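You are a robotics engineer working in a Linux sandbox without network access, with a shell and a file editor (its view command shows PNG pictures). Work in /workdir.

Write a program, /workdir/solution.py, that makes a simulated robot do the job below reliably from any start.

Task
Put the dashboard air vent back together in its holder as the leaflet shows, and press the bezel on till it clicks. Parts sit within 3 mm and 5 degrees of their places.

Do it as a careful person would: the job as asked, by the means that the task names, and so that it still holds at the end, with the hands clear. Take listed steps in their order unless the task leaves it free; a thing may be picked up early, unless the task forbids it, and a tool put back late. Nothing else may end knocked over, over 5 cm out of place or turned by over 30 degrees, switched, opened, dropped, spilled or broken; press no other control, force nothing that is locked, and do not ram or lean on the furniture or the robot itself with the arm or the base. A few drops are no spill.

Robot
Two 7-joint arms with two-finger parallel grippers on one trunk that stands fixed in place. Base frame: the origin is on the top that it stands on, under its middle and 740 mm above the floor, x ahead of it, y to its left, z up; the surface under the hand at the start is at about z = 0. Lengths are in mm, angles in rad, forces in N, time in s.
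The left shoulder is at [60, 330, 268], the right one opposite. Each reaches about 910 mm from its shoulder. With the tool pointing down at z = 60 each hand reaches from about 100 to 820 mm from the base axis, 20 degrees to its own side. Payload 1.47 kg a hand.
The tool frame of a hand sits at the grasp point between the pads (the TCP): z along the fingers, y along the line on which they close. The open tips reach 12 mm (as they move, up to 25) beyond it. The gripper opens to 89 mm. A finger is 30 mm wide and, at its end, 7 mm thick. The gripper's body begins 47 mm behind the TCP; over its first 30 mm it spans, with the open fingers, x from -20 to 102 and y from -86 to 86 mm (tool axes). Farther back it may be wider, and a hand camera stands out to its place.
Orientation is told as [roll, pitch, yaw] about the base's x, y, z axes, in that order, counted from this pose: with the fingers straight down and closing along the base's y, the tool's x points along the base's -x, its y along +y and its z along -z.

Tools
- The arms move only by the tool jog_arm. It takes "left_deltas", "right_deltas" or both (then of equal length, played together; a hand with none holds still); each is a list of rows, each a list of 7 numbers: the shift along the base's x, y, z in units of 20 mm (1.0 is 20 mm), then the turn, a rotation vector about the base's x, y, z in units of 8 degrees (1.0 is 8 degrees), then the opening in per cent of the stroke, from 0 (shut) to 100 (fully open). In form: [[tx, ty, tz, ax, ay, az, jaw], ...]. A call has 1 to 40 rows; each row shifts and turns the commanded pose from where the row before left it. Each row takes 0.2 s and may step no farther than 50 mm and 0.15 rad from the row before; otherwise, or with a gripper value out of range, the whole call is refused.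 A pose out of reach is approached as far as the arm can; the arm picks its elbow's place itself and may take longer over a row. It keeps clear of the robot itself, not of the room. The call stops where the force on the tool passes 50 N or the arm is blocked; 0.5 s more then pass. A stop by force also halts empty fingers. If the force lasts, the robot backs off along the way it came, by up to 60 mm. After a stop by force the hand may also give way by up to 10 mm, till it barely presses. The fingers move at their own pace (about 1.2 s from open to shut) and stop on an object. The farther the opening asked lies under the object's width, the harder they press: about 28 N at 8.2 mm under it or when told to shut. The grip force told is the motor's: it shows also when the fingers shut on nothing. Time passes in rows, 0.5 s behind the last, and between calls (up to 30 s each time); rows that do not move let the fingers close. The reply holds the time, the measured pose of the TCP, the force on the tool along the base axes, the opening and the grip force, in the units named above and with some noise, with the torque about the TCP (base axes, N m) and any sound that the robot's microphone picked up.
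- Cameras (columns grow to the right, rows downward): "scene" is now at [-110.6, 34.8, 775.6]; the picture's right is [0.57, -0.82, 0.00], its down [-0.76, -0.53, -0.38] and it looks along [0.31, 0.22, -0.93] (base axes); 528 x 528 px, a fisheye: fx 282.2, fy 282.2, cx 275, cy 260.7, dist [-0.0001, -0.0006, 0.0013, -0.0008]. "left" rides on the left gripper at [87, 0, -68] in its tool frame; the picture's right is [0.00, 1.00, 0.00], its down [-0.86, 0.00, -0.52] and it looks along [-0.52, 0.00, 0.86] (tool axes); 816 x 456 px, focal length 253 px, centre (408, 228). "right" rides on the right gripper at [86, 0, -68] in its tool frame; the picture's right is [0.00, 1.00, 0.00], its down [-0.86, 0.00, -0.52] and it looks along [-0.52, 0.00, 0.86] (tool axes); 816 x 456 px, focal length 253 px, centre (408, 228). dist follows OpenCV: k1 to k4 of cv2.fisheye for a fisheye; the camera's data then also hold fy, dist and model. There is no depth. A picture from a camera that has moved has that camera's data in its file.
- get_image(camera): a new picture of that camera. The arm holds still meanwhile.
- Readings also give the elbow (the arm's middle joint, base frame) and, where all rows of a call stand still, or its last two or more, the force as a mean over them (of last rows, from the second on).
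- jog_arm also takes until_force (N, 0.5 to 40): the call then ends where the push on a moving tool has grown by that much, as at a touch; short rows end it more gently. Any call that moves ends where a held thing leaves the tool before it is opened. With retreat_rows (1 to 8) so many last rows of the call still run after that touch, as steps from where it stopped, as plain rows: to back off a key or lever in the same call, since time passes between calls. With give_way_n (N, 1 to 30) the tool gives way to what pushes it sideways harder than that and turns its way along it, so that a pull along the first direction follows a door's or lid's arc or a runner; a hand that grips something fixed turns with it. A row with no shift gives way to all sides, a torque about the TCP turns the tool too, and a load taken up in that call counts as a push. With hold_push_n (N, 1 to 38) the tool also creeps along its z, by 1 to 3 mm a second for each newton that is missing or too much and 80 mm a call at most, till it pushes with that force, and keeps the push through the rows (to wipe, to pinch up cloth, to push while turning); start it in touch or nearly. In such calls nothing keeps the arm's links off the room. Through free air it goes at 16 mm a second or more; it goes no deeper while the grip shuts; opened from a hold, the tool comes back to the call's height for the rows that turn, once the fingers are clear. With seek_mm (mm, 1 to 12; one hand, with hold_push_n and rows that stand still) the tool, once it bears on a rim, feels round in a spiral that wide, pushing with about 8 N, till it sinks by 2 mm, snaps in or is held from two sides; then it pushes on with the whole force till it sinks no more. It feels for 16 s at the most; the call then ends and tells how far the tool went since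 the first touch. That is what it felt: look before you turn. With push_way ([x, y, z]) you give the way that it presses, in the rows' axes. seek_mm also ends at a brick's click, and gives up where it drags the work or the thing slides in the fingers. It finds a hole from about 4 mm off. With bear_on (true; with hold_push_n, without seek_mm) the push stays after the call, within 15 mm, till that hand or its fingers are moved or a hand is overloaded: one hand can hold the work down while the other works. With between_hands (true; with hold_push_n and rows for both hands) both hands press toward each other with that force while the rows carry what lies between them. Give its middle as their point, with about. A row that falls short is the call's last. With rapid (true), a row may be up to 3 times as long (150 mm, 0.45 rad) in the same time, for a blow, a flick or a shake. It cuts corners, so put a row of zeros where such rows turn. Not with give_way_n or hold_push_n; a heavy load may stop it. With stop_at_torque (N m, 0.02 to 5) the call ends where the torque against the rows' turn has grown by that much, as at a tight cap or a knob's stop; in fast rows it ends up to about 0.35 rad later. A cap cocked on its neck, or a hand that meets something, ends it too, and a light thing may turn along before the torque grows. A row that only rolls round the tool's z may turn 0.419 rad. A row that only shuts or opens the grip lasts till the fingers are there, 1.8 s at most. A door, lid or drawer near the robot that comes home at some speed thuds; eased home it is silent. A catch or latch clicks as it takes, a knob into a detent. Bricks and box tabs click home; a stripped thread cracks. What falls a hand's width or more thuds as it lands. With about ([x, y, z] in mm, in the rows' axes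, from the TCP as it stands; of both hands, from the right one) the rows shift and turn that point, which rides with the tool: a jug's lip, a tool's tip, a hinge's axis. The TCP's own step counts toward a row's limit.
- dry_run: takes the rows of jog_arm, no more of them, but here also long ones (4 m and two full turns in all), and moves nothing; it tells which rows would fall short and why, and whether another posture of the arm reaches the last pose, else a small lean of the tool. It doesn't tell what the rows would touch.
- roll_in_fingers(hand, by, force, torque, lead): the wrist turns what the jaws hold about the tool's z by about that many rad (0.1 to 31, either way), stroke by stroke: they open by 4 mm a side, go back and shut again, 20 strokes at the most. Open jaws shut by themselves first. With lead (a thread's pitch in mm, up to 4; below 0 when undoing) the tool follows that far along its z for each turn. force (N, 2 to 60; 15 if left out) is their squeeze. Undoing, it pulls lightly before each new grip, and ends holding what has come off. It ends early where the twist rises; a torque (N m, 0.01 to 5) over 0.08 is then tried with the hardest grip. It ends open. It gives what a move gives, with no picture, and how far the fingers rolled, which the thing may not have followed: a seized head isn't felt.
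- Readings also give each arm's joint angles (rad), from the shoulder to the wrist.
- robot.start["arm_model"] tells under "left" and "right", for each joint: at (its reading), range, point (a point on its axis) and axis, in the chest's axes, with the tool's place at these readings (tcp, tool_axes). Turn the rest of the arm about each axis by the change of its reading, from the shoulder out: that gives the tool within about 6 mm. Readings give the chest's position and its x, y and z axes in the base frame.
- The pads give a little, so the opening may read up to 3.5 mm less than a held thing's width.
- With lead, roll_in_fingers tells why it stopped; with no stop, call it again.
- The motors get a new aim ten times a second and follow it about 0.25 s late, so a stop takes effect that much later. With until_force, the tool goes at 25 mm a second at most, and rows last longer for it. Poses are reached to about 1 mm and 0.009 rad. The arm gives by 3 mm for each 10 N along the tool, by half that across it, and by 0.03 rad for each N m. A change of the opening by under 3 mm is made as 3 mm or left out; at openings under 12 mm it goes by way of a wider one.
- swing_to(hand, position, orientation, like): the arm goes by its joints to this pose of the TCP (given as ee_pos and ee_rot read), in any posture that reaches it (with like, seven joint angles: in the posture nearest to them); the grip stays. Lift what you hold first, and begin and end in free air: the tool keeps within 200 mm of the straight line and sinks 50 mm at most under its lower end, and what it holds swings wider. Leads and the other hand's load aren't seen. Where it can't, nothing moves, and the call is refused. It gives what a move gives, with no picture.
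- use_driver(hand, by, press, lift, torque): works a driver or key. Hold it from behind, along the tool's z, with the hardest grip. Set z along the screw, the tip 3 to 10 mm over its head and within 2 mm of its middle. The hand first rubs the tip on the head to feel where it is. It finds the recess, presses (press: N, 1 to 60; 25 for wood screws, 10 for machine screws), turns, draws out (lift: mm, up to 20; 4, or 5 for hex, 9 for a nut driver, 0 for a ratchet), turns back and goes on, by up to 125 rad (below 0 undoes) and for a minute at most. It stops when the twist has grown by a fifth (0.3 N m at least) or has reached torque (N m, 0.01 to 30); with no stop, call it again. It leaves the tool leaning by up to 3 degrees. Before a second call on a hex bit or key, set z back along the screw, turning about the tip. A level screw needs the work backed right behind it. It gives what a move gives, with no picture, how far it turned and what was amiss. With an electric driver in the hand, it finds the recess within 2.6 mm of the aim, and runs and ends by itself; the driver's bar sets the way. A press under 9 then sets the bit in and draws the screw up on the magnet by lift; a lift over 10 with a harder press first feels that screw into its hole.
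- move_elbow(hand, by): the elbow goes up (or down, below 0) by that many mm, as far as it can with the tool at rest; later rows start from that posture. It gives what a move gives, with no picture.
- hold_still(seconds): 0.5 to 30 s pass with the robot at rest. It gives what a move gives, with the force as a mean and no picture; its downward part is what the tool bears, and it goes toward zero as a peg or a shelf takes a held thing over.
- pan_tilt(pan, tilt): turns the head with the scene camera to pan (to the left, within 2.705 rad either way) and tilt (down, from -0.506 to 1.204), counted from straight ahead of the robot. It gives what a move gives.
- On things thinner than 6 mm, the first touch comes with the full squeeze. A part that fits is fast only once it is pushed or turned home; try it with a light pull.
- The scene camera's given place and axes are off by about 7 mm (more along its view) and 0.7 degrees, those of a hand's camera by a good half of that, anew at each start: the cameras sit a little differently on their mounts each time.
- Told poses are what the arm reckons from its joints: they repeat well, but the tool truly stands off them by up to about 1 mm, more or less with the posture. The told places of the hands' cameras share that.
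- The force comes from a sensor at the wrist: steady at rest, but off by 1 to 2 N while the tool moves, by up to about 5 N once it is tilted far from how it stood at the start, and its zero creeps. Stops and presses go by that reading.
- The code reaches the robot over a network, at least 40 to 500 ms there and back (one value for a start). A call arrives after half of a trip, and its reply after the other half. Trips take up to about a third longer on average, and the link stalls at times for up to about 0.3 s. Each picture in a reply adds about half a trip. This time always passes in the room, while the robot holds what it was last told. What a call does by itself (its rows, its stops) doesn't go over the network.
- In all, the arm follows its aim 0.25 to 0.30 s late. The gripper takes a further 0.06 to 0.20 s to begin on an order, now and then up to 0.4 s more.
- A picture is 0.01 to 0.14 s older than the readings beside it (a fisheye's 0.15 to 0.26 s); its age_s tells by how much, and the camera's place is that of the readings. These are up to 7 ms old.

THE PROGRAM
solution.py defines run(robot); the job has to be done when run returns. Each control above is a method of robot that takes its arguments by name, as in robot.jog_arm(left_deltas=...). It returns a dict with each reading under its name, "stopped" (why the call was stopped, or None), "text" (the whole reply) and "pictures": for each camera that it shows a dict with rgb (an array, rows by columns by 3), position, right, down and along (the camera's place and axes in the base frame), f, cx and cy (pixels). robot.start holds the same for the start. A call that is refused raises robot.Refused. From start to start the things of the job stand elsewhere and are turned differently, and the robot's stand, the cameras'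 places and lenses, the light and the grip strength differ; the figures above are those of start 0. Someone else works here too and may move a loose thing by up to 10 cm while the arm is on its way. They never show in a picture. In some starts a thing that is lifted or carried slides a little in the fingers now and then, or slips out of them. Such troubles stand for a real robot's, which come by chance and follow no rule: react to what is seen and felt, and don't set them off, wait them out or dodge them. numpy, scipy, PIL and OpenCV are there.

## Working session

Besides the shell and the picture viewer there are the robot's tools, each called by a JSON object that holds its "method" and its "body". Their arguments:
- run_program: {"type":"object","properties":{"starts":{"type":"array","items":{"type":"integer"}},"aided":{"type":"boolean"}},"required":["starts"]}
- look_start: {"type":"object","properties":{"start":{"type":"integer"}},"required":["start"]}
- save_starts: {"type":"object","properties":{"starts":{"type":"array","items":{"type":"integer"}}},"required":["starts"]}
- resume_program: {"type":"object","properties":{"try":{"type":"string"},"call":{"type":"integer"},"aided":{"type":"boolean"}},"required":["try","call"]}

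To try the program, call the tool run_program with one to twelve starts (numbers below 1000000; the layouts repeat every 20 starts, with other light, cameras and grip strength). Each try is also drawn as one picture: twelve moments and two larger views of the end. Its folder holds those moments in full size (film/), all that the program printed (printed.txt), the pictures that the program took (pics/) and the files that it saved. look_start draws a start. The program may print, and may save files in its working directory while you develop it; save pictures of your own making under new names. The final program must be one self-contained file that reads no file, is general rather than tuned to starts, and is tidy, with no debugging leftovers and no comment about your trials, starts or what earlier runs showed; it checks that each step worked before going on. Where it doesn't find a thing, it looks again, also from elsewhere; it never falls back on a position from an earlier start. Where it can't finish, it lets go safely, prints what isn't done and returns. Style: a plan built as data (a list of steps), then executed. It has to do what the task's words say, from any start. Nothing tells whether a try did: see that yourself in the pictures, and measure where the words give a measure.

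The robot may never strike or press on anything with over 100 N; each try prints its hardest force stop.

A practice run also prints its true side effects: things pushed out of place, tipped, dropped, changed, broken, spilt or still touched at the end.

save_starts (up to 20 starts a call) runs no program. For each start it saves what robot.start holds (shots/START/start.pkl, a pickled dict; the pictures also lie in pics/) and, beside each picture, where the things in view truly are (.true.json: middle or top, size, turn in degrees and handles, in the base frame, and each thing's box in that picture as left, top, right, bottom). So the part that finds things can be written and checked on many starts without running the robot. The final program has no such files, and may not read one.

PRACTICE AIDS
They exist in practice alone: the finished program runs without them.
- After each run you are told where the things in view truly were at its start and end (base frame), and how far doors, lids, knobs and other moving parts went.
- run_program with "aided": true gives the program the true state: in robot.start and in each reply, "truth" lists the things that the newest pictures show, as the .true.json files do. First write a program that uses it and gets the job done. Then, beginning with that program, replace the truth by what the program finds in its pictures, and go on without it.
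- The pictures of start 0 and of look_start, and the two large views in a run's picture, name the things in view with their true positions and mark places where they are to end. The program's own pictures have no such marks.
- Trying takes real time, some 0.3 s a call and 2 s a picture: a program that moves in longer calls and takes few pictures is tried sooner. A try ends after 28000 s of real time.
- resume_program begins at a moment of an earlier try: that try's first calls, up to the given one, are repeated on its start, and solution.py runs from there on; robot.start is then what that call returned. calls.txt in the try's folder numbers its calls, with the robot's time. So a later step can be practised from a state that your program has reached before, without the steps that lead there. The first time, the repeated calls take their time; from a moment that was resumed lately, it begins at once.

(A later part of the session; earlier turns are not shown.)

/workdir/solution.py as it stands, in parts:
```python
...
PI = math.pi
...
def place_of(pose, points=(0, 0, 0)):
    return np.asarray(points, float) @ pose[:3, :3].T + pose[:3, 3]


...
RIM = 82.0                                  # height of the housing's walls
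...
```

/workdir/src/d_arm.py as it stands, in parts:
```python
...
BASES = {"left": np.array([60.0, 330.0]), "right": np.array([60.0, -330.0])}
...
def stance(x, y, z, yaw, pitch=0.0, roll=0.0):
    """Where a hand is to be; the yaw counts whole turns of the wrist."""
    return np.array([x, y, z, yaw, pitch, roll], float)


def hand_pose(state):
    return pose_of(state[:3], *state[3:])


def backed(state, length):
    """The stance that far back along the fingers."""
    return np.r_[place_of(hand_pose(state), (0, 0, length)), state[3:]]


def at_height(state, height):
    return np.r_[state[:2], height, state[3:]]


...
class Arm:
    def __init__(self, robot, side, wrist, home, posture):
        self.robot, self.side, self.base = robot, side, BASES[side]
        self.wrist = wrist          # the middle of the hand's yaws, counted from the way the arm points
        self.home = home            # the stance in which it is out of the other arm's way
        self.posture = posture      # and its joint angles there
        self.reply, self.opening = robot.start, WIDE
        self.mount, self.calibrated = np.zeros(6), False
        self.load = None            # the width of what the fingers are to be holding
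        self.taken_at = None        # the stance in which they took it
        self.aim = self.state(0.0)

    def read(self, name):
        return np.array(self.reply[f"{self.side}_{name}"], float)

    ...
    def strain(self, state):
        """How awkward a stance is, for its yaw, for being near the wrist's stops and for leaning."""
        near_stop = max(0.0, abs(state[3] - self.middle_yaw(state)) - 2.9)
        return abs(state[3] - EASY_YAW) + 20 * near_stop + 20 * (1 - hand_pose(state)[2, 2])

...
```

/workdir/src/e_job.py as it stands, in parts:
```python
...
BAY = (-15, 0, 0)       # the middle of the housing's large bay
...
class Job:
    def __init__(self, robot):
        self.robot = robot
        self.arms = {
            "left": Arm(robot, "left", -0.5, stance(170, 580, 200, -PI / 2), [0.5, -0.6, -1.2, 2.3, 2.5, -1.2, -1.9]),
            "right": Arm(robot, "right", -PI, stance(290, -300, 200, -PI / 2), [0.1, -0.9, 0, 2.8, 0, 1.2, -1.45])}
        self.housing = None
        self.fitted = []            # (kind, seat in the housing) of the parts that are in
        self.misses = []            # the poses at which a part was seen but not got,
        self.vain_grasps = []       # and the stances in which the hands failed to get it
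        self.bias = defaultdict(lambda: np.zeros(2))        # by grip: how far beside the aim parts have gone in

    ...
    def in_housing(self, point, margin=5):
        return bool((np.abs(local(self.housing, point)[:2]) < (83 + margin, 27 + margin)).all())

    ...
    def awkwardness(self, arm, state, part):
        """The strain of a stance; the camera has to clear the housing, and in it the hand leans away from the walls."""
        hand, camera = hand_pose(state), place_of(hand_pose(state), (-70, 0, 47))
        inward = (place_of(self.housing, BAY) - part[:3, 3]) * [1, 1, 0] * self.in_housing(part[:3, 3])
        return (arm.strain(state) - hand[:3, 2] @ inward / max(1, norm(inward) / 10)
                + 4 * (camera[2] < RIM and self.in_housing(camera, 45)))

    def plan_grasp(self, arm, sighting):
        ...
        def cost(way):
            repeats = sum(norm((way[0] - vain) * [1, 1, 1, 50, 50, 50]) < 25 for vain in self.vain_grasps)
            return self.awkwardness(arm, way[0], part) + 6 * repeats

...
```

```bash
cd /workdir; cp -r src src_v6; python3 - <<'E'
import re
p='src/d_arm.py'; s=open(p).read()
s=s.replace('''    def __init__(self, robot, side, wrist, home, posture):
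        self.robot, self.side, self.base = robot, side, BASES[side]
''','''    def __init__(self, robot, side, wrist, elbow_room, home, posture):
        self.robot, self.side, self.base = robot, side, BASES[side]
''')
s=s.replace('''        self.home = home            # the stance''','''        self.elbow_room = elbow_room    # how far from its own base the wrist should stay
        self.home = home            # the stance''')
s=s.replace('''def at_height(state, height):''','''def wrist_of(state):
    return backed(state, 150)[:3]


def at_height(state, height):''')
s=s.replace("self.elbow_room = elbow_room    # how far from its own base the wrist should stay","self.room = room            # how far from its own base the wrist had better stay").replace("wrist, elbow_room, home","wrist, room, home")
open(p,'w').write(s)
p='src/e_job.py'; s=open(p).read()
s=s.replace('''            "left": Arm(robot, "left", -0.5, stance(170, 580, 200, -PI / 2), [0.5, -0.6, -1.2, 2.3, 2.5, -1.2, -1.9]),
            "right": Arm(robot, "right", -PI, stance(290, -300, 200, -PI / 2), [0.1, -0.9, 0, 2.8, 0, 1.2, -1.45])}
''','''            "left": Arm(robot, "left", wrist=-0.5, room=130, home=stance(170, 580, 200, -PI / 2),
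                        posture=[0.5, -0.6, -1.2, 2.3, 2.5, -1.2, -1.9]),
            "right": Arm(robot, "right", wrist=-PI, room=215, home=stance(290, -300, 200, -PI / 2),
                         posture=[0.1, -0.9, 0, 2.8, 0, 1.2, -1.45])}
''')
s=s.replace('''        """The strain of a stance; the camera has to clear the housing, and in it the hand leans away from the walls."""
        hand, camera = hand_pose(state), place_of(hand_pose(state), (-70, 0, 47))
        inward = (place_of(self.housing, BAY) - part[:3, 3]) * [1, 1, 0] * self.in_housing(part[:3, 3])
        return (arm.strain(state) - hand[:3, 2] @ inward / max(1, norm(inward) / 10)
                + 4 * (camera[2] < RIM and self.in_housing(camera, 45)))
''','''        """The strain of a stance, and how near it brings the arm to its own base or the hand to the housing."""
        hand, camera = hand_pose(state), place_of(hand_pose(state), (-70, 0, 47))
        cramp = max(0.0, arm.room - norm(wrist_of(state)[:2] - arm.base))
        inward = (place_of(self.housing, BAY) - part[:3, 3]) * [1, 1, 0] * self.in_housing(part[:3, 3])
        return (arm.strain(state) + cramp / 10 - hand[:3, 2] @ inward / max(1, norm(inward) / 10)
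                + 4 * (camera[2] < RIM and self.in_housing(camera, 45)))
''')
s=s.replace('''            repeats = sum(norm((way[0] - vain) * [1, 1, 1, 50, 50, 50]) < 25 for vain in self.vain_grasps)
''','''            repeats = sum(norm(wrist_of(way[0]) - wrist_of(vain)) < 15 for vain in self.vain_grasps)
''')
open(p,'w').write(s)
E
diff -r src src_v6; ./build.sh; awk 'length>120{print FILENAME": "FNR": "length}' solution.py; python3 -m pyflakes solution.py 2>&1 | head; python3 -c "import solution"; ./build.sh shim.py; wc -l solution.py; cat br.py tr.py
```

```text
diff -r src/d_arm.py src_v6/d_arm.py
29,32d28
< def wrist_of(state):
<     return backed(state, 150)[:3]
< 
< 
45c41
<     def __init__(self, robot, side, wrist, room, home, posture):
---
>     def __init__(self, robot, side, wrist, home, posture):
48d43
<         self.room = room            # how far from its own base the wrist had better stay
diff -r src/e_job.py src_v6/e_job.py
20,23c20,21
<             "left": Arm(robot, "left", wrist=-0.5, room=130, home=stance(170, 580, 200, -PI / 2),
<                         posture=[0.5, -0.6, -1.2, 2.3, 2.5, -1.2, -1.9]),
<             "right": Arm(robot, "right", wrist=-PI, room=215, home=stance(290, -300, 200, -PI / 2),
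<                          posture=[0.1, -0.9, 0, 2.8, 0, 1.2, -1.45])}
---
>             "left": Arm(robot, "left", -0.5, stance(170, 580, 200, -PI / 2), [0.5, -0.6, -1.2, 2.3, 2.5, -1.2, -1.9]),
>             "right": Arm(robot, "right", -PI, stance(290, -300, 200, -PI / 2), [0.1, -0.9, 0, 2.8, 0, 1.2, -1.45])}
155c153
<         """The strain of a stance, and how near it brings the arm to its own base or the hand to the housing."""
---
>         """The strain of a stance; the camera has to clear the housing, and in it the hand leans away from the walls."""
157d154
<         cramp = max(0.0, arm.room - norm(wrist_of(state)[:2] - arm.base))
159c156
<         return (arm.strain(state) + cramp / 10 - hand[:3, 2] @ inward / max(1, norm(inward) / 10)
---
>         return (arm.strain(state) - hand[:3, 2] @ inward / max(1, norm(inward) / 10)
165c162
<             repeats = sum(norm(wrist_of(way[0]) - wrist_of(vain)) < 15 for vain in self.vain_grasps)
---
>             repeats = sum(norm((way[0] - vain) * [1, 1, 1, 50, 50, 50]) < 25 for vain in self.vain_grasps)
1134 solution.py
solution.py: 508: 121
python3.13: No module named pyflakes
1203 solution.py
1203 solution.py
"""brief of a run: the recoveries"""
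import sys,re,glob
for f in sorted(sum((glob.glob('runs/%s*/out.txt'%a) for a in sys.argv[1:]),[])):
    print('=====',f); L=open(f).read().split('\n'); flat=False
    for l in L:
        if 'PICK' in l: flat='rest 1' in l
        if 'SLIDES' in l: flat=True
        if '## Done' in l: flat=False
        if 'INJECTED' in l or ('slipped' in l and not flat): continue
        if ('##' in l and 'Done' not in l) or 'Traceback' in l or 'Error' in l or 'SLIDES' in l or (flat and re.search('PICK|GOT|push|feel|grip call|see_held|examine',l)):
            print(re.sub(r' ypr \[.*?\]| q \[.*?\]| F \[.*?\]','',re.sub(r'  +',' ',l))[:150])
        if 'grip call' in l and re.search(r' 28\.\d ->',l): flat=False
    print(' '.join(re.findall(r'## Done: (?:lay in |lay the )?(\w+ ?\d?)',open(f).read())), '| injected',sum('INJECTED' in l for l in L), '| end',L[-2][:7])
"""tray track between pictures, with the events in between"""
import sys,re,pickle,numpy as np
for run in sys.argv[1:]:
    L=pickle.load(open(f'runs/{run}/log.pkl','rb')); print('=====',run); last={}
    for i,l in enumerate(L):
        for t in l['truth'] or []:
            if 'tray' in t['name']:
                n=t['name'][:4]; c=np.array(t['centre'][:2])
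                if n in last and np.linalg.norm(c-last[n][0])>2.5: print(' ',n,last[n][0],'->',c,'d',c-last[n][0],'between pic',last[n][1],last[n][2],'and',i,l['where'],'call',l['call'])
                last[n]=(c,i,l['where'])
```

{"method": "run_program", "body": {"starts": [23,37,26,28,29,24,21,35], "aided": true}}

```text
start 23: the program ran to its end; ended at 611 s after 344 calls; force stops 0; side effects: none; picture: runs/034_start23/film.png
truly, at the start (base frame, mm): silver slat middle [193.0, 437.0, 15.0], turned -86.0 degrees; silver slat middle [238.0, 440.0, 15.0], turned -86.0 degrees; silver slat middle [283.0, 443.0, 15.0], turned -86.0 degrees; silver slat middle [198.0, 353.0, 15.0], turned -86.0 degrees; silver slat middle [243.0, 356.0, 15.0], turned -86.0 degrees; silver slat middle [288.0, 359.0, 15.0], turned -86.0 degrees; white vane middle [187.0, -88.0, 15.0], turned -89.0 degrees; white vane middle [227.0, -88.0, 15.0], turned -89.0 degrees; red thumb wheel middle [210.0, -206.0, 22.0], turned -89.0 degrees; black bezel middle [301.0, -121.0, 11.0], turned -89.0 degrees; air vent leaflet middle [551.0, 147.0, 133.0], turned -85.0 degrees; vent housing middle [250.0, 150.0, 51.0], turned -90.0 degrees; vent holder middle [250.0, 150.0, 19.0], turned -90.0 degrees; grey parts tray middle [255.0, -122.0, 7.0], turned -89.0 degrees; garage door section middle [826.0, 39.0, 427.0], turned to -0.0 degrees (shut 0.0, open 95.0)
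truly, at the end (base frame, mm): silver slat middle [250.0, 112.0, 70.0], turned -180.0 degrees; silver slat middle [249.0, 216.0, 70.0], turned 180.0 degrees; silver slat middle [249.0, 133.0, 70.0], turned 180.0 degrees; silver slat middle [249.0, 175.0, 70.0], turned -180.0 degrees; silver slat middle [249.0, 196.0, 70.0], turned 180.0 degrees; silver slat middle [249.0, 154.0, 70.0], turned 180.0 degrees; white vane middle [260.0, 164.0, 46.0], turned -90.0 degrees; white vane middle [238.0, 164.0, 46.0], turned -90.0 degrees; red thumb wheel middle [249.0, 83.0, 74.0], turned -90.0 degrees; black bezel middle [249.0, 149.0, 84.0], turned -90.0 degrees; grey parts tray middle [254.0, -121.0, 7.0], turned -89.0 degrees; blue parts tray middle [236.0, 398.0, 6.0], turned -87.0 degrees; teal towel middle [503.0, -395.0, 20.0], its own corners [[523.0, -391.0, 1.0], [573.0, -454.0, 1.0], [517.0, -434.0, 51.0], [436.0, -300.0, 1.0]], 29% lying open
truly, parts that move: garage door section turns from 0 (shut) to 95 (open) degrees: -0 at the start, -0 to -0 on the way, -0 at the end

start 37: the program ran to its end; ended at 746 s after 455 calls; force stops 0; side effects: none; picture: runs/034_start37/film.png
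truly, at the start (base frame, mm): silver slat middle [208.0, 439.0, 15.0], turned -101.0 degrees; silver slat middle [252.0, 430.0, 15.0], turned -101.0 degrees; silver slat middle [296.0, 422.0, 15.0], turned -101.0 degrees; silver slat middle [192.0, 357.0, 15.0], turned -101.0 degrees; silver slat middle [236.0, 348.0, 15.0], turned -101.0 degrees; silver slat middle [280.0, 339.0, 15.0], turned -101.0 degrees; white vane middle [187.0, -76.0, 15.0], turned -90.0 degrees; white vane middle [227.0, -76.0, 15.0], turned -90.0 degrees; red thumb wheel middle [209.0, -194.0, 22.0], turned -90.0 degrees; black bezel middle [301.0, -110.0, 11.0], turned -90.0 degrees; air vent leaflet middle [550.0, 95.0, 133.0], turned -86.0 degrees; vent housing middle [250.0, 150.0, 51.0], turned -90.0 degrees; grey parts tray middle [255.0, -110.0, 7.0], turned -90.0 degrees; vent holder middle [250.0, 150.0, 19.0], turned -90.0 degrees; garage door section middle [826.0, 39.0, 427.0], turned to -0.0 degrees (shut 0.0, open 95.0)
truly, at the end (base frame, mm): silver slat middle [250.0, 217.0, 70.0], turned 180.0 degrees; silver slat middle [250.0, 155.0, 70.0], turned 180.0 degrees; silver slat middle [249.0, 196.0, 70.0], turned 180.0 degrees; silver slat middle [250.0, 113.0, 70.0], turned 180.0 degrees; silver slat middle [249.0, 134.0, 70.0], turned 180.0 degrees; white vane middle [261.0, 165.0, 46.0], turned -90.0 degrees; white vane middle [239.0, 165.0, 46.0], turned -90.0 degrees; red thumb wheel middle [249.0, 84.0, 74.0], turned -90.0 degrees; black bezel middle [250.0, 150.0, 84.0], turned -91.0 degrees; grey parts tray middle [255.0, -110.0, 7.0], turned -90.0 degrees; blue parts tray middle [240.0, 389.0, 6.0], turned -101.0 degrees; teal towel middle [503.0, -395.0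, 20.0], its own corners [[523.0, -391.0, 1.0], [573.0, -454.0, 1.0], [517.0, -434.0, 51.0], [436.0, -300.0, 1.0]], 29% lying open
truly, parts that move: garage door section turns from 0 (shut) to 95 (open) degrees: -0 at the start, -0 to -0 on the way, -0 at the end
Trying again, as the part slipped out of the fingers
Trying again, as the left hand cannot reach the part
Trying again, as the left hand cannot reach the part
Trying again, as the left hand sees no slat that it can take

start 26: the program ran to its end; ended at 586 s after 365 calls; force stops 0; side effects: none; picture: runs/034_start26/film.png
truly, at the start (base frame, mm): silver slat middle [190.0, 422.0, 15.0], turned -78.0 degrees; silver slat middle [234.0, 431.0, 15.0], turned -78.0 degrees; silver slat middle [278.0, 441.0, 15.0], turned -78.0 degrees; silver slat middle [208.0, 340.0, 15.0], turned -78.0 degrees; silver slat middle [252.0, 349.0, 15.0], turned -78.0 degrees; silver slat middle [296.0, 358.0, 15.0], turned -78.0 degrees; white vane middle [187.0, -76.0, 15.0], turned -90.0 degrees; white vane middle [227.0, -76.0, 15.0], turned -90.0 degrees; red thumb wheel middle [209.0, -194.0, 22.0], turned -90.0 degrees; black bezel middle [301.0, -110.0, 11.0], turned -90.0 degrees; air vent leaflet middle [544.0, 159.0, 133.0], turned -98.0 degrees; vent housing middle [250.0, 150.0, 51.0], turned -90.0 degrees; vent holder middle [250.0, 150.0, 19.0], turned -90.0 degrees; garage door section middle [826.0, 39.0, 427.0], turned to -0.0 degrees (shut 0.0, open 95.0); grey parts tray middle [255.0, -110.0, 7.0], turned -90.0 degrees
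truly, at the end (base frame, mm): silver slat middle [250.0, 112.0, 70.0], turned -180.0 degrees; silver slat middle [249.0, 196.0, 70.0], turned 180.0 degrees; silver slat middle [249.0, 216.0, 70.0], turned -180.0 degrees; silver slat middle [250.0, 154.0, 70.0], turned -180.0 degrees; silver slat middle [249.0, 132.0, 70.0], turned 180.0 degrees; silver slat middle [249.0, 174.0, 70.0], turned 180.0 degrees; white vane middle [260.0, 163.0, 46.0], turned -90.0 degrees; white vane middle [238.0, 164.0, 46.0], turned -90.0 degrees; red thumb wheel middle [249.0, 83.0, 74.0], turned -90.0 degrees; black bezel middle [249.0, 149.0, 84.0], turned -90.0 degrees; grey parts tray middle [254.0, -110.0, 7.0], turned -89.0 degrees; blue parts tray middle [248.0, 391.0, 6.0], turned -78.0 degrees; teal towel middle [504.0, -395.0, 20.0], its own corners [[523.0, -391.0, 1.0], [574.0, -454.0, 1.0], [517.0, -434.0, 51.0], [437.0, -300.0, 1.0]], 29% lying open
truly, parts that move: garage door section turns from 0 (shut) to 95 (open) degrees: -0 at the start, -0 to -0 on the way, -0 at the end

start 28: the program ran to its end; ended at 596 s after 350 calls; force stops 0; side effects: none; picture: runs/034_start28/film.png
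truly, at the start (base frame, mm): silver slat middle [198.0, 426.0, 15.0], turned -84.0 degrees; silver slat middle [243.0, 430.0, 15.0], turned -84.0 degrees; silver slat middle [287.0, 435.0, 15.0], turned -84.0 degrees; silver slat middle [206.0, 342.0, 15.0], turned -84.0 degrees; silver slat middle [251.0, 347.0, 15.0], turned -84.0 degrees; silver slat middle [296.0, 351.0, 15.0], turned -84.0 degrees; white vane middle [187.0, -76.0, 15.0], turned -90.0 degrees; white vane middle [227.0, -76.0, 15.0], turned -90.0 degrees; red thumb wheel middle [209.0, -194.0, 22.0], turned -90.0 degrees; black bezel middle [293.0, -120.0, 11.0], turned -103.0 degrees; air vent leaflet middle [531.0, 151.0, 133.0], turned -97.0 degrees; vent housing middle [250.0, 150.0, 51.0], turned -90.0 degrees; vent holder middle [250.0, 150.0, 19.0], turned -90.0 degrees; grey parts tray middle [255.0, -110.0, 7.0], turned -90.0 degrees
truly, at the end (base frame, mm): silver slat middle [249.0, 216.0, 70.0], turned 180.0 degrees; silver slat middle [249.0, 132.0, 70.0], turned 180.0 degrees; silver slat middle [250.0, 196.0, 70.0], turned 180.0 degrees; silver slat middle [249.0, 154.0, 70.0], turned 180.0 degrees; silver slat middle [249.0, 112.0, 70.0], turned 180.0 degrees; silver slat middle [250.0, 175.0, 70.0], turned 180.0 degrees; white vane middle [261.0, 164.0, 46.0], turned -90.0 degrees; white vane middle [238.0, 163.0, 46.0], turned -90.0 degrees; red thumb wheel middle [249.0, 84.0, 74.0], turned -90.0 degrees; black bezel middle [249.0, 149.0, 84.0], turned -90.0 degrees; grey parts tray middle [256.0, -110.0, 7.0], turned -90.0 degrees; blue parts tray middle [247.0, 388.0, 6.0], turned -85.0 degrees; teal towel middle [504.0, -395.0, 20.0], its own corners [[523.0,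 -391.0, 1.0], [574.0, -454.0, 1.0], [517.0, -434.0, 51.0], [437.0, -300.0, 1.0]], 29% lying open

start 29: the program ran to its end; ended at 706 s after 405 calls; force stops 0; side effects: none; picture: runs/034_start29/film.png
truly, at the start (base frame, mm): silver slat middle [193.0, 430.0, 15.0], turned -84.0 degrees; silver slat middle [238.0, 434.0, 15.0], turned -84.0 degrees; silver slat middle [283.0, 438.0, 15.0], turned -84.0 degrees; silver slat middle [202.0, 346.0, 15.0], turned -84.0 degrees; silver slat middle [246.0, 350.0, 15.0], turned -84.0 degrees; silver slat middle [291.0, 355.0, 15.0], turned -84.0 degrees; white vane middle [187.0, -76.0, 15.0], turned -90.0 degrees; white vane middle [227.0, -76.0, 15.0], turned -90.0 degrees; red thumb wheel middle [209.0, -194.0, 22.0], turned -90.0 degrees; black bezel middle [293.0, -126.0, 11.0], turned -81.0 degrees; air vent leaflet middle [554.0, 76.0, 133.0], turned -88.0 degrees; vent housing middle [250.0, 150.0, 51.0], turned -90.0 degrees; vent holder middle [250.0, 150.0, 19.0], turned -90.0 degrees; grey parts tray middle [255.0, -110.0, 7.0], turned -90.0 degrees
truly, at the end (base frame, mm): silver slat middle [249.0, 112.0, 70.0], turned -180.0 degrees; silver slat middle [249.0, 217.0, 70.0], turned 180.0 degrees; silver slat middle [249.0, 154.0, 70.0], turned -180.0 degrees; silver slat middle [248.0, 195.0, 70.0], turned 180.0 degrees; silver slat middle [249.0, 133.0, 70.0], turned -180.0 degrees; silver slat middle [249.0, 175.0, 70.0], turned -180.0 degrees; white vane middle [260.0, 164.0, 46.0], turned -90.0 degrees; white vane middle [238.0, 164.0, 46.0], turned -90.0 degrees; red thumb wheel middle [249.0, 84.0, 74.0], turned -90.0 degrees; black bezel middle [249.0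, 149.0, 84.0], turned -90.0 degrees; grey parts tray middle [255.0, -110.0, 7.0], turned -90.0 degrees; blue parts tray middle [246.0, 392.0, 6.0], turned -85.0 degrees; teal towel middle [504.0, -395.0, 20.0], its own corners [[523.0, -391.0, 1.0], [574.0, -454.0, 1.0], [517.0, -434.0, 51.0], [437.0, -300.0, 1.0]], 29% lying open
Trying again, as the part slipped out of the fingers
Trying again, as the part slipped out of the fingers
Trying again, as the part slipped out of the fingers

start 24: the program ran to its end; ended at 750 s after 378 calls; force stops 0; side effects: none; picture: runs/034_start24/film.png
truly, at the start (base frame, mm): silver slat middle [207.0, 435.0, 15.0], turned -94.0 degrees; silver slat middle [252.0, 432.0, 15.0], turned -94.0 degrees; silver slat middle [297.0, 428.0, 15.0], turned -94.0 degrees; silver slat middle [200.0, 351.0, 15.0], turned -94.0 degrees; silver slat middle [245.0, 348.0, 15.0], turned -94.0 degrees; silver slat middle [290.0, 344.0, 15.0], turned -94.0 degrees; white vane middle [187.0, -76.0, 15.0], turned -90.0 degrees; white vane middle [227.0, -76.0, 15.0], turned -90.0 degrees; red thumb wheel middle [209.0, -194.0, 22.0], turned -90.0 degrees; black bezel middle [301.0, -110.0, 11.0], turned -90.0 degrees; air vent leaflet middle [546.0, 122.0, 133.0], turned -86.0 degrees; vent housing middle [250.0, 150.0, 51.0], turned -90.0 degrees; vent holder middle [250.0, 150.0, 19.0], turned -90.0 degrees; grey parts tray middle [255.0, -110.0, 7.0], turned -90.0 degrees; garage door section middle [826.0, 39.0, 427.0], turned to -0.0 degrees (shut 0.0, open 95.0)
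truly, at the end (base frame, mm): silver slat middle [250.0, 154.0, 70.0], turned 180.0 degrees; silver slat middle [248.0, 112.0, 70.0], turned 180.0 degrees; silver slat middle [249.0, 132.0, 70.0], turned 180.0 degrees; silver slat middle [249.0, 174.0, 70.0], turned -180.0 degrees; silver slat middle [249.0, 216.0, 70.0], turned -180.0 degrees; silver slat middle [249.0, 195.0, 70.0], turned 180.0 degrees; white vane middle [261.0, 163.0, 46.0], turned -90.0 degrees; white vane middle [238.0, 164.0, 46.0], turned -90.0 degrees; red thumb wheel middle [249.0, 83.0, 74.0], turned -90.0 degrees; black bezel middle [249.0, 149.0, 84.0], turned -90.0 degrees; grey parts tray middle [255.0, -110.0, 7.0], turned -90.0 degrees; blue parts tray middle [248.0, 390.0, 6.0], turned -94.0 degrees; teal towel middle [503.0, -395.0, 20.0], its own corners [[523.0, -391.0, 1.0], [573.0, -454.0, 1.0], [517.0, -434.0, 51.0], [436.0, -300.0, 1.0]], 29% lying open
truly, parts that move: garage door section turns from 0 (shut) to 95 (open) degrees: -0 at the start, -0 to -0 on the way, -0 at the end
Trying again, as the part slipped out of the fingers
Trying again, as the slat is no longer where it was seen
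Trying again, as the slat is no longer where it was seen

start 21: the program ran to its end; ended at 654 s after 365 calls; force stops 0; side effects: none; picture: runs/034_start21/film.png
truly, at the start (base frame, mm): silver slat middle [205.0, 432.0, 15.0], turned -90.0 degrees; silver slat middle [250.0, 432.0, 15.0], turned -90.0 degrees; silver slat middle [295.0, 432.0, 15.0], turned -90.0 degrees; silver slat middle [205.0, 348.0, 15.0], turned -90.0 degrees; silver slat middle [250.0, 348.0, 15.0], turned -90.0 degrees; silver slat middle [295.0, 348.0, 15.0], turned -90.0 degrees; white vane middle [186.0, -81.0, 15.0], turned -87.0 degrees; white vane middle [226.0, -78.0, 15.0], turned -87.0 degrees; red thumb wheel middle [214.0, -197.0, 22.0], turned -87.0 degrees; black bezel middle [301.0, -108.0, 11.0], turned -87.0 degrees; air vent leaflet middle [537.0, 152.0, 133.0], turned -97.0 degrees; vent housing middle [250.0, 150.0, 51.0], turned -90.0 degrees; garage door section middle [826.0, 39.0, 427.0], turned to -0.0 degrees (shut 0.0, open 95.0); vent holder middle [250.0, 150.0, 19.0], turned -90.0 degrees; grey parts tray middle [255.0, -111.0, 7.0], turned -87.0 degrees
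truly, at the end (base frame, mm): silver slat middle [249.0, 133.0, 70.0], turned -180.0 degrees; silver slat middle [249.0, 112.0, 70.0], turned 180.0 degrees; silver slat middle [249.0, 196.0, 70.0], turned 180.0 degrees; silver slat middle [249.0, 175.0, 70.0], turned 180.0 degrees; silver slat middle [250.0, 217.0, 70.0], turned 180.0 degrees; silver slat middle [249.0, 155.0, 70.0], turned -180.0 degrees; white vane middle [260.0, 164.0, 46.0], turned -90.0 degrees; white vane middle [238.0, 165.0, 46.0], turned -90.0 degrees; red thumb wheel middle [250.0, 83.0, 74.0], turned -90.0 degrees; black bezel middle [249.0, 150.0, 84.0], turned -90.0 degrees; grey parts tray middle [256.0, -111.0, 7.0], turned -87.0 degrees; blue parts tray middle [249.0, 390.0, 6.0], turned -91.0 degrees; teal towel middle [504.0, -395.0, 20.0], its own corners [[523.0, -391.0, 1.0], [574.0, -454.0, 1.0], [517.0, -434.0, 51.0], [437.0, -300.0, 1.0]], 29% lying open
truly, parts that move: garage door section turns from 0 (shut) to 95 (open) degrees: -0 at the start, -0 to -0 on the way, -0 at the end

start 35: the program ran to its end; ended at 678 s after 341 calls; force stops 0; side effects: none; picture: runs/034_start35/film.png
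truly, at the start (base frame, mm): silver slat middle [201.0, 538.0, 15.0], turned -94.0 degrees; silver slat middle [246.0, 535.0, 15.0], turned -94.0 degrees; silver slat middle [291.0, 532.0, 15.0], turned -94.0 degrees; silver slat middle [195.0, 454.0, 15.0], turned -94.0 degrees; silver slat middle [240.0, 451.0, 15.0], turned -94.0 degrees; silver slat middle [285.0, 448.0, 15.0], turned -94.0 degrees; white vane middle [187.0, 24.0, 15.0], turned -90.0 degrees; white vane middle [227.0, 24.0, 15.0], turned -90.0 degrees; red thumb wheel middle [209.0, -94.0, 22.0], turned -90.0 degrees; black bezel middle [301.0, -10.0, 11.0], turned -90.0 degrees; grey parts tray middle [255.0, -10.0, 7.0], turned -90.0 degrees; vent housing middle [250.0, 250.0, 51.0], turned -90.0 degrees; air vent leaflet middle [561.0, 270.0, 133.0], turned -92.0 degrees; vent holder middle [250.0, 250.0, 19.0], turned -90.0 degrees; blue parts tray middle [243.0, 493.0, 6.0], turned -94.0 degrees
truly, at the end (base frame, mm): silver slat middle [249.0, 297.0, 70.0], turned -180.0 degrees; silver slat middle [249.0, 213.0, 70.0], turned -180.0 degrees; silver slat middle [249.0, 234.0, 70.0], turned -180.0 degrees; silver slat middle [249.0, 276.0, 70.0], turned 180.0 degrees; silver slat middle [249.0, 318.0, 70.0], turned -179.0 degrees; silver slat middle [249.0, 255.0, 70.0], turned 180.0 degrees; white vane middle [260.0, 266.0, 46.0], turned -90.0 degrees; white vane middle [238.0, 266.0, 46.0], turned -90.0 degrees; red thumb wheel middle [250.0, 185.0, 74.0], turned -90.0 degrees; black bezel middle [249.0, 251.0, 84.0], turned -90.0 degrees; blue parts tray middle [242.0, 493.0, 6.0], turned -94.0 degrees; teal towel middle [504.0, -295.0, 20.0], its own corners [[523.0, -291.0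, 1.0], [574.0, -354.0, 1.0], [517.0, -334.0, 51.0], [437.0, -200.0, 1.0]], 29% lying open; grey parts tray middle [254.0, -10.0, 7.0], turned -90.0 degrees; vent housing middle [249.0, 251.0, 51.0], turned -90.0 degrees; vent holder middle [250.0, 250.0, 19.0], turned -90.0 degrees
```

```bash
cd /workdir; ls runs | tail -9; grep -E "PICK|examine|##|SLIDES|dry|END|!" runs/034_start37/out.txt | cut -c1-210 | sed -n 8,70p
```

```text
033_start9
034_start21
034_start23
034_start24
034_start26
034_start28
034_start29
034_start35
034_start37
 112.5 ## Trying again, as the part slipped out of the fingers
 119.8   examine [16, 17] vane [238.1 163.7  52.5] y-91.5 p3.9 r-30.0 s0.31 | true [261.0, 165.0, 46.0] y-90.0 t0
 119.8   examine [16, 17] vane [200.2  64.8  97. ] y90.1 p0.0 r0.0 s0.35 | true [261.0, 165.0, 46.0] y-90.0 t0
 119.8   examine [16, 17] vane [286.6  61.8  97. ] y89.6 p0.0 r0.0 s0.41 | true [261.0, 165.0, 46.0] y-90.0 t0
 144.9   examine [19, 20] vane [227.9 -75.9  19. ] y90.1 p0.0 r0.0 s0.91 | true [227.0, -76.0, 15.0] y-90.0 t0
 178.1   examine [23, 24] vane [239.2 164.9  51.8] y-89.7 p0.0 r0.4 s0.93 | true [239.0, 165.0, 46.0] y-90.0 t0
 178.1 ## Done: lay in vane 2
 214.4   examine [30, 31] slat [236.  347.8  19. ] y78.8 p0.0 r0.0 s0.82 | true [236.0, 348.0, 15.0] y-101.0 t0
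 248.4   examine [34, 35] slat [249.5 111.7  74. ] y0.2 p0.0 r0.0 s0.84 | true [250.0, 112.0, 70.0] y-180.0 t0
 248.4 ## Done: lay in slat 1
 265.7   examine [37, 38] slat [208.1 438.9  19. ] y78.9 p0.0 r0.0 s0.79 | true [208.0, 439.0, 15.0] y-101.0 t0
 298.9   examine [41, 42] slat [249.  217.3  73.2] y-0.1 p-0.7 r-0.6 s0.84 | true [249.0, 218.0, 70.0] y180.0 t0
 298.9 ## Done: lay in slat 2
 314.2   examine [44, 45] slat [280.2 338.9  19. ] y78.8 p0.0 r0.0 s0.77 | true [280.0, 339.0, 15.0] y-101.0 t0
 347.8   examine [48, 49] slat [249.  133.2  74. ] y-0.3 p0.0 r0.0 s0.86 | true [249.0, 134.0, 70.0] y180.0 t0
 347.8 ## Done: lay in slat 3
 364.9   examine [51, 52] slat [296.  421.6  19. ] y79.0 p0.0 r0.0 s0.87 | true [296.0, 422.0, 15.0] y-101.0 t0
 398.1   examine [55, 56] slat [248.9 196.3  74. ] y-0.1 p0.0 r0.0 s0.82 | true [249.0, 197.0, 70.0] y180.0 t0
 398.1 ## Done: lay in slat 4
 414.1   examine [58, 59] slat [252.  429.8  18. ] y78.9 p-0.4 r0.8 s0.88 | true [252.0, 430.0, 15.0] y-101.0 t0
 447.7   examine [62, 63] slat [249.3 154.5  74. ] y-0.2 p0.0 r0.0 s0.91 | true [250.0, 155.0, 70.0] y180.0 t0
 447.7 ## Done: lay in slat 5
 463.9   examine [65, 66] slat [191.2 356.6  19. ] y78.9 p0.0 r0.0 s0.83 | true [191.0, 357.0, 15.0] y-101.0 t0
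 463.9     dry left hand would fall short: row 2, 3, 4, 5 (row 2: the arm would meet the robot's body; short by 5.0 mm and 0.0 rad; no clear posture reaches the last pose from here)
 463.9     dry left hand would fall short: row 3, 4, 5 (row 3: the arm would meet the robot's body; short by 18.0 mm and 0.0 rad; no clear posture reaches the last pose from here)
 463.9     dry left hand would fall short: row 5, 6 (row 5: the arm would meet the robot's body; short by 23.0 mm and 0.0 rad; no clear posture reaches the last pose from here; it does 
 463.9     dry left hand would fall short: row 6 (row 6: the arm would meet the robot's body; short by 5.0 mm and 0.0 rad; no clear posture reaches the last pose from here; it does with
 463.9     dry left hand would fall short: row 2, 3, 4, 5 (row 2: the arm would meet the robot's body; short by 13.0 mm and 0.017 rad; no clear posture reaches the last pose from here)
 463.9     dry left hand would fall short: row 3, 4, 5, 6 (row 3: the arm would meet the robot's body; short by 18.0 mm and 0.052 rad; no clear posture reaches the last pose from here)
 463.9     dry left hand would fall short: row 14, 15, 16, 17, 18, 19, 20, 21, 22, 23, 24, 25, 27, 28 (row 14: the arm would meet the robot's body; short by 2.0 mm and 0.122 rad; no cle
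 463.9     dry left hand would fall short: row 14, 15, 16, 17, 18, 19, 20, 21, 22, 23, 24, 25, 26, 27, 28 (row 14: the arm would meet the robot's body; short by 1.0 mm and 0.07 rad; no 
 463.9     dry left hand would fall short: row 14, 15, 16, 17, 18, 19, 20, 21, 22, 23, 24, 25, 27, 28 (row 14: the arm would meet the robot's body; short by 2.0 mm and 0.14 rad; no clea
 463.9     dry left hand would fall short: row 13, 14, 15, 16, 17, 18, 19, 20, 21, 22, 23, 24, 25, 27, 28 (row 13: the arm would meet the robot's body; short by 1.0 mm and 0.07 rad; no 
 463.9     dry left hand would fall short: row 14, 15, 16, 17, 18, 19, 20, 21, 22, 23, 24, 25, 27, 28 (row 14: the arm would meet the robot's body; short by 2.0 mm and 0.105 rad; no cle
 463.9     dry left hand would fall short: row 3, 4, 5, 6 (row 3: the arm would meet the robot's body; short by 25.0 mm and 0.105 rad; no clear posture reaches the last pose from here)
 463.9     dry left hand would fall short: row 14, 15, 16, 17, 18, 19, 20, 21, 22, 23, 24, 25, 26, 27, 28 (row 14: the arm would meet the robot's body; short by 2.0 mm and 0.087 rad; no
 463.9     dry left hand would fall short: row 14, 15, 16, 17, 18, 19, 20, 21, 22, 23, 24, 25, 27, 28 (row 14: the arm would meet the robot's body; short by 1.0 mm and 0.07 rad; no clea
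 463.9 ## Trying again, as the left hand cannot reach the part
 473.1   examine [67, 68] slat [249.7 176.7  83.1] y1.1 p-5.3 r34.5 s0.35 | true [249.0, 197.0, 70.0] y180.0 t0
 490.8   examine [70, 71] slat [191.1 356.4  19. ] y78.8 p0.0 r0.0 s0.83 | true [191.0, 357.0, 15.0] y-101.0 t0
 490.8     dry left hand would fall short: row 2, 3, 4, 5 (row 2: the arm would meet the robot's body; short by 10.0 mm and 0.0 rad; no clear posture reaches the last pose from here)
 490.8     dry left hand would fall short: row 3, 4, 5 (row 3: the arm would meet the robot's body; short by 34.0 mm and 0.0 rad; no clear posture reaches the last pose from here)
 490.8     dry left hand would fall short: row 5, 6 (row 5: the arm would meet the robot's body; short by 24.0 mm and 0.0 rad; no clear posture reaches the last pose from here; it does 
 490.8     dry left hand would fall short: row 6 (row 6: the arm would meet the robot's body; short by 6.0 mm and 0.0 rad; no clear posture reaches the last pose from here; it does with
 490.8     dry left hand would fall short: row 2, 3, 4, 5 (row 2: the arm would meet the robot's body; short by 16.0 mm and 0.017 rad; no clear posture reaches the last pose from here)
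 490.8     dry left hand would fall short: row 3, 4, 5, 6 (row 3: the arm would meet the robot's body; short by 22.0 mm and 0.07 rad; no clear posture reaches the last pose from here)
 490.8     dry left hand would fall short: row 14, 15, 16, 17, 18, 19, 20, 21, 22, 23, 24, 25, 26, 27, 28 (row 14: the arm would meet the robot's body; short by 1.0 mm and 0.052 rad; no
 490.8     dry left hand would fall short: row 14, 15, 16, 17, 18, 19, 20, 21, 22, 23, 24, 25, 26, 27, 28 (row 14: the arm would meet the robot's body; short by 1.0 mm and 0.07 rad; no 
 490.8     dry left hand would fall short: row 13, 14, 15, 16, 17, 18, 19, 20, 21, 22, 23, 24, 25, 27, 28 (row 13: the arm would meet the robot's body; short by 1.0 mm and 0.07 rad; no 
 490.8     dry left hand would fall short: row 14, 15, 16, 17, 18, 19, 20, 21, 22, 23, 24, 25, 26, 27, 28 (row 14: the arm would meet the robot's body; short by 2.0 mm and 0.14 rad; no 
 490.8     dry left hand would fall short: row 15, 16, 17, 18, 19, 20, 21, 22, 23, 24, 25, 26, 27, 28 (row 15: the arm would meet the robot's body; short by 2.0 mm and 0.122 rad; no cle
 490.8     dry left hand would fall short: row 3, 4, 5, 6 (row 3: the arm would meet the robot's body; short by 26.0 mm and 0.105 rad; no clear posture reaches the last pose from here)
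 490.8     dry left hand would fall short: row 14, 15, 16, 17, 18, 19, 20, 21, 22, 23, 24, 25, 27, 28 (row 14: the arm would meet the robot's body; short by 2.0 mm and 0.105 rad; no cle
 490.8     dry left hand would fall short: row 14, 15, 16, 17, 18, 19, 20, 21, 22, 23, 24, 25, 27, 28 (row 14: the arm would meet the robot's body; short by 2.0 mm and 0.087 rad; no cle
 490.8 ## Trying again, as the left hand cannot reach the part
 500.0   examine [72, 73] slat [250.1 174.5  78.9] y2.8 p-5.6 r42.1 s0.36 | true [250.0, 155.0, 70.0] y180.0 t0
 500.0   examine [72, 73] slat [256.1  75.3  85.5] y162.2 p-11.6 r52.6 s0.52 | true [249.0, 114.0, 70.0] y180.0 t0
 500.0   examine [72, 73] slat [221.4 227.7 113.4] y4.4 p11.8 r30.5 s0.30 | true [249.0, 218.0, 70.0] y180.0 t0
 518.5   examine [75, 76] slat [121.  343.1   9. ] y92.5 p-8.1 r29.3 s0.46 | true [191.0, 357.0, 15.0] y-101.0 t0
 528.6     dry left hand would fall short: row 3, 4, 5 (row 3: joint 1 at its end (1 is at the shoulder); short by 15.0 mm and 0.0 rad; another posture of the arm reaches the last pose)
 528.6 ## Trying again, as the left hand sees no slat that it can take
 542.0   examine [80, 81] slat [248.1 176.6  70.5] y-0.6 p-2.7 r13.9 s0.32 | true [249.0, 197.0, 70.0] y180.0 t0
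 571.8     ! call 354 right hand out of reach, approached as far as the arm can: row 9 (row 9: the arm is stretched; short by 4.0 mm and 0.07 rad)
```

```bash
cd /workdir; grep -E "PICK|examine|##|SLIDES|fit pick|END" runs/034_start24/out.txt | cut -c1-190 | awk '/slipped/{f=1} f' | head -40
```

```text
 264.2 ## Trying again, as the part slipped out of the fingers
 272.2   examine [34, 35] slat [251.6 218.3  74. ] y-1.8 p0.0 r0.0 s0.25 | true [249.0, 112.0, 70.0] y180.0 t0
 272.2   examine [34, 35] slat [317.5 100.1  96.8] y-7.2 p7.0 r-42.6 s0.60 | true [249.0, 112.0, 70.0] y180.0 t0
 278.7   fit pick [36] slat moved [-2.2 -2.2  3.3] [315.8 101.  101. ] y-7.2 p7.0 r-42.6 s0.26 | true [249.0, 112.0, 70.0] y180.0 t0
 278.7 ## Trying again, as the slat is no longer where it was seen
 286.1   examine [37, 38] slat [250.9 221.3  84. ] y-9.6 p-4.8 r19.3 s0.31 | true [249.0, 112.0, 70.0] y180.0 t0
 286.1   examine [37, 38] slat [317.4  96.2  93.5] y-4.8 p4.7 r-42.1 s0.67 | true [249.0, 112.0, 70.0] y180.0 t0
 291.9   fit pick [39] slat moved [2.7 2.  2.7] [320.5  99.2  94. ] y-4.8 p4.7 r-42.1 s0.11 | true [249.0, 112.0, 70.0] y180.0 t0
 291.9 ## Trying again, as the slat is no longer where it was seen
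 299.4   examine [40, 41] slat [250.8 219.6  83.7] y-5.8 p-5.6 r19.4 s0.33 | true [249.0, 112.0, 70.0] y180.0 t0
 299.4   examine [40, 41] slat [318.2  97.3  91.3] y-11.4 p2.8 r-15.6 s0.34 | true [249.0, 112.0, 70.0] y180.0 t0
 321.6   examine [43, 44] slat [245.9 349.4  19. ] y86.4 p0.0 r0.0 s0.87 | true [246.0, 349.0, 15.0] y-94.0 t0
 329.3   fit pick [45] slat moved [ 0.2 -0.   0. ] [246.  349.6  19. ] y86.4 p0.0 r0.0 s0.72 | true [246.0, 349.0, 15.0] y-94.0 t0
 361.0   examine [47, 48] slat [251.6 218.3  74. ] y0.4 p0.0 r0.0 s0.77 | true [250.0, 218.0, 70.0] y-180.0 t0
 361.0 ## Done: lay in slat 2
 379.6   examine [50, 51] slat [297.1 428.8  19. ] y86.0 p0.0 r0.0 s0.91 | true [297.0, 428.0, 15.0] y-94.0 t0
 387.4   fit pick [52] slat moved [-0.2  0.2  0. ] [296.9 428.6  19. ] y86.4 p0.0 r0.0 s0.78 | true [297.0, 428.0, 15.0] y-94.0 t0
 419.5   examine [54, 55] slat [250.  134.3  74. ] y0.5 p0.0 r0.0 s0.81 | true [250.0, 134.0, 70.0] y-180.0 t0
 419.5 ## Done: lay in slat 3
 438.9   examine [57, 58] slat [291.3 345.1  19. ] y86.1 p0.0 r0.0 s0.88 | true [291.0, 344.0, 15.0] y-94.0 t0
 446.9   fit pick [59] slat moved [0.1 0.  0. ] [291.3 345.2  19. ] y86.0 p0.0 r0.0 s0.75 | true [291.0, 344.0, 15.0] y-94.0 t0
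 477.8   examine [61, 62] slat [251.  197.2  74. ] y0.2 p0.0 r0.0 s0.73 | true [250.0, 197.0, 70.0] y-180.0 t0
 477.8 ## Done: lay in slat 4
 496.5   examine [64, 65] slat [207.5 435.2  19. ] y85.9 p0.0 r0.0 s0.80 | true [207.0, 435.0, 15.0] y-94.0 t0
 504.2   fit pick [66] slat moved [ 0.2 -0.3  0. ] [207.8 435.4  19. ] y86.2 p0.0 r0.0 s0.82 | true [207.0, 435.0, 15.0] y-94.0 t0
 535.7   examine [68, 69] slat [250.8 155.6  74. ] y0.4 p0.0 r0.0 s0.86 | true [251.0, 155.0, 70.0] y-180.0 t0
 535.7 ## Done: lay in slat 5
 553.1   examine [71, 72] slat [201.4 351.4  19. ] y86.0 p0.0 r0.0 s0.77 | true [201.0, 351.0, 15.0] y-94.0 t0
 562.4   fit pick [73] slat moved [ 0.2 -0.2  0. ] [201.7 351.6  19. ] y85.8 p0.0 r0.0 s0.79 | true [201.0, 351.0, 15.0] y-94.0 t0
 595.0   examine [75, 76] slat [250.4 176.3  74. ] y0.5 p0.0 r0.0 s0.84 | true [250.0, 176.0, 70.0] y-180.0 t0
 595.0 ## Done: lay in slat 6
 621.7   examine [78, 79] thumb wheel [ 208.9 -194.3   22. ] y90.5 p0.0 r0.0 s0.65 | true [209.0, -194.0, 22.0] y-90.0 t5
 633.0   fit pick [80] thumb wheel moved [-0.3 -0.1  0. ] [ 209.  -194.6   22. ] y90.1 p0.0 r0.0 s0.80 | true [209.0, -194.0, 22.0] y-90.0 t5
 661.2   examine [82, 83] thumb wheel [249.7  84.2  74. ] y-90.3 p0.0 r0.0 s0.73 | true [250.0, 84.0, 74.0] y-90.0 t15
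 661.2 ## Done: lay in the thumb wheel
 682.9   examine [85, 86] bezel [ 301.7 -110.3   11. ] y-90.1 p0.0 r0.0 s0.68 | true [301.0, -110.0, 11.0] y-90.0 t0
 691.7   fit pick [87] bezel moved [0.2 0.  0. ] [ 301.7 -110.5   11. ] y-90.1 p0.0 r0.0 s0.71 | true [301.0, -110.0, 11.0] y-90.0 t0
 721.7   examine [89, 90] bezel [250.8 150.6  85. ] y-90.2 p0.0 r0.0 s0.75 | true [250.0, 151.0, 85.0] y-90.0 t0
 721.7 ## Done: lay the bezel on, its small window over the wheel
 745.3 ## Done: press the bezel on till it clicks
```

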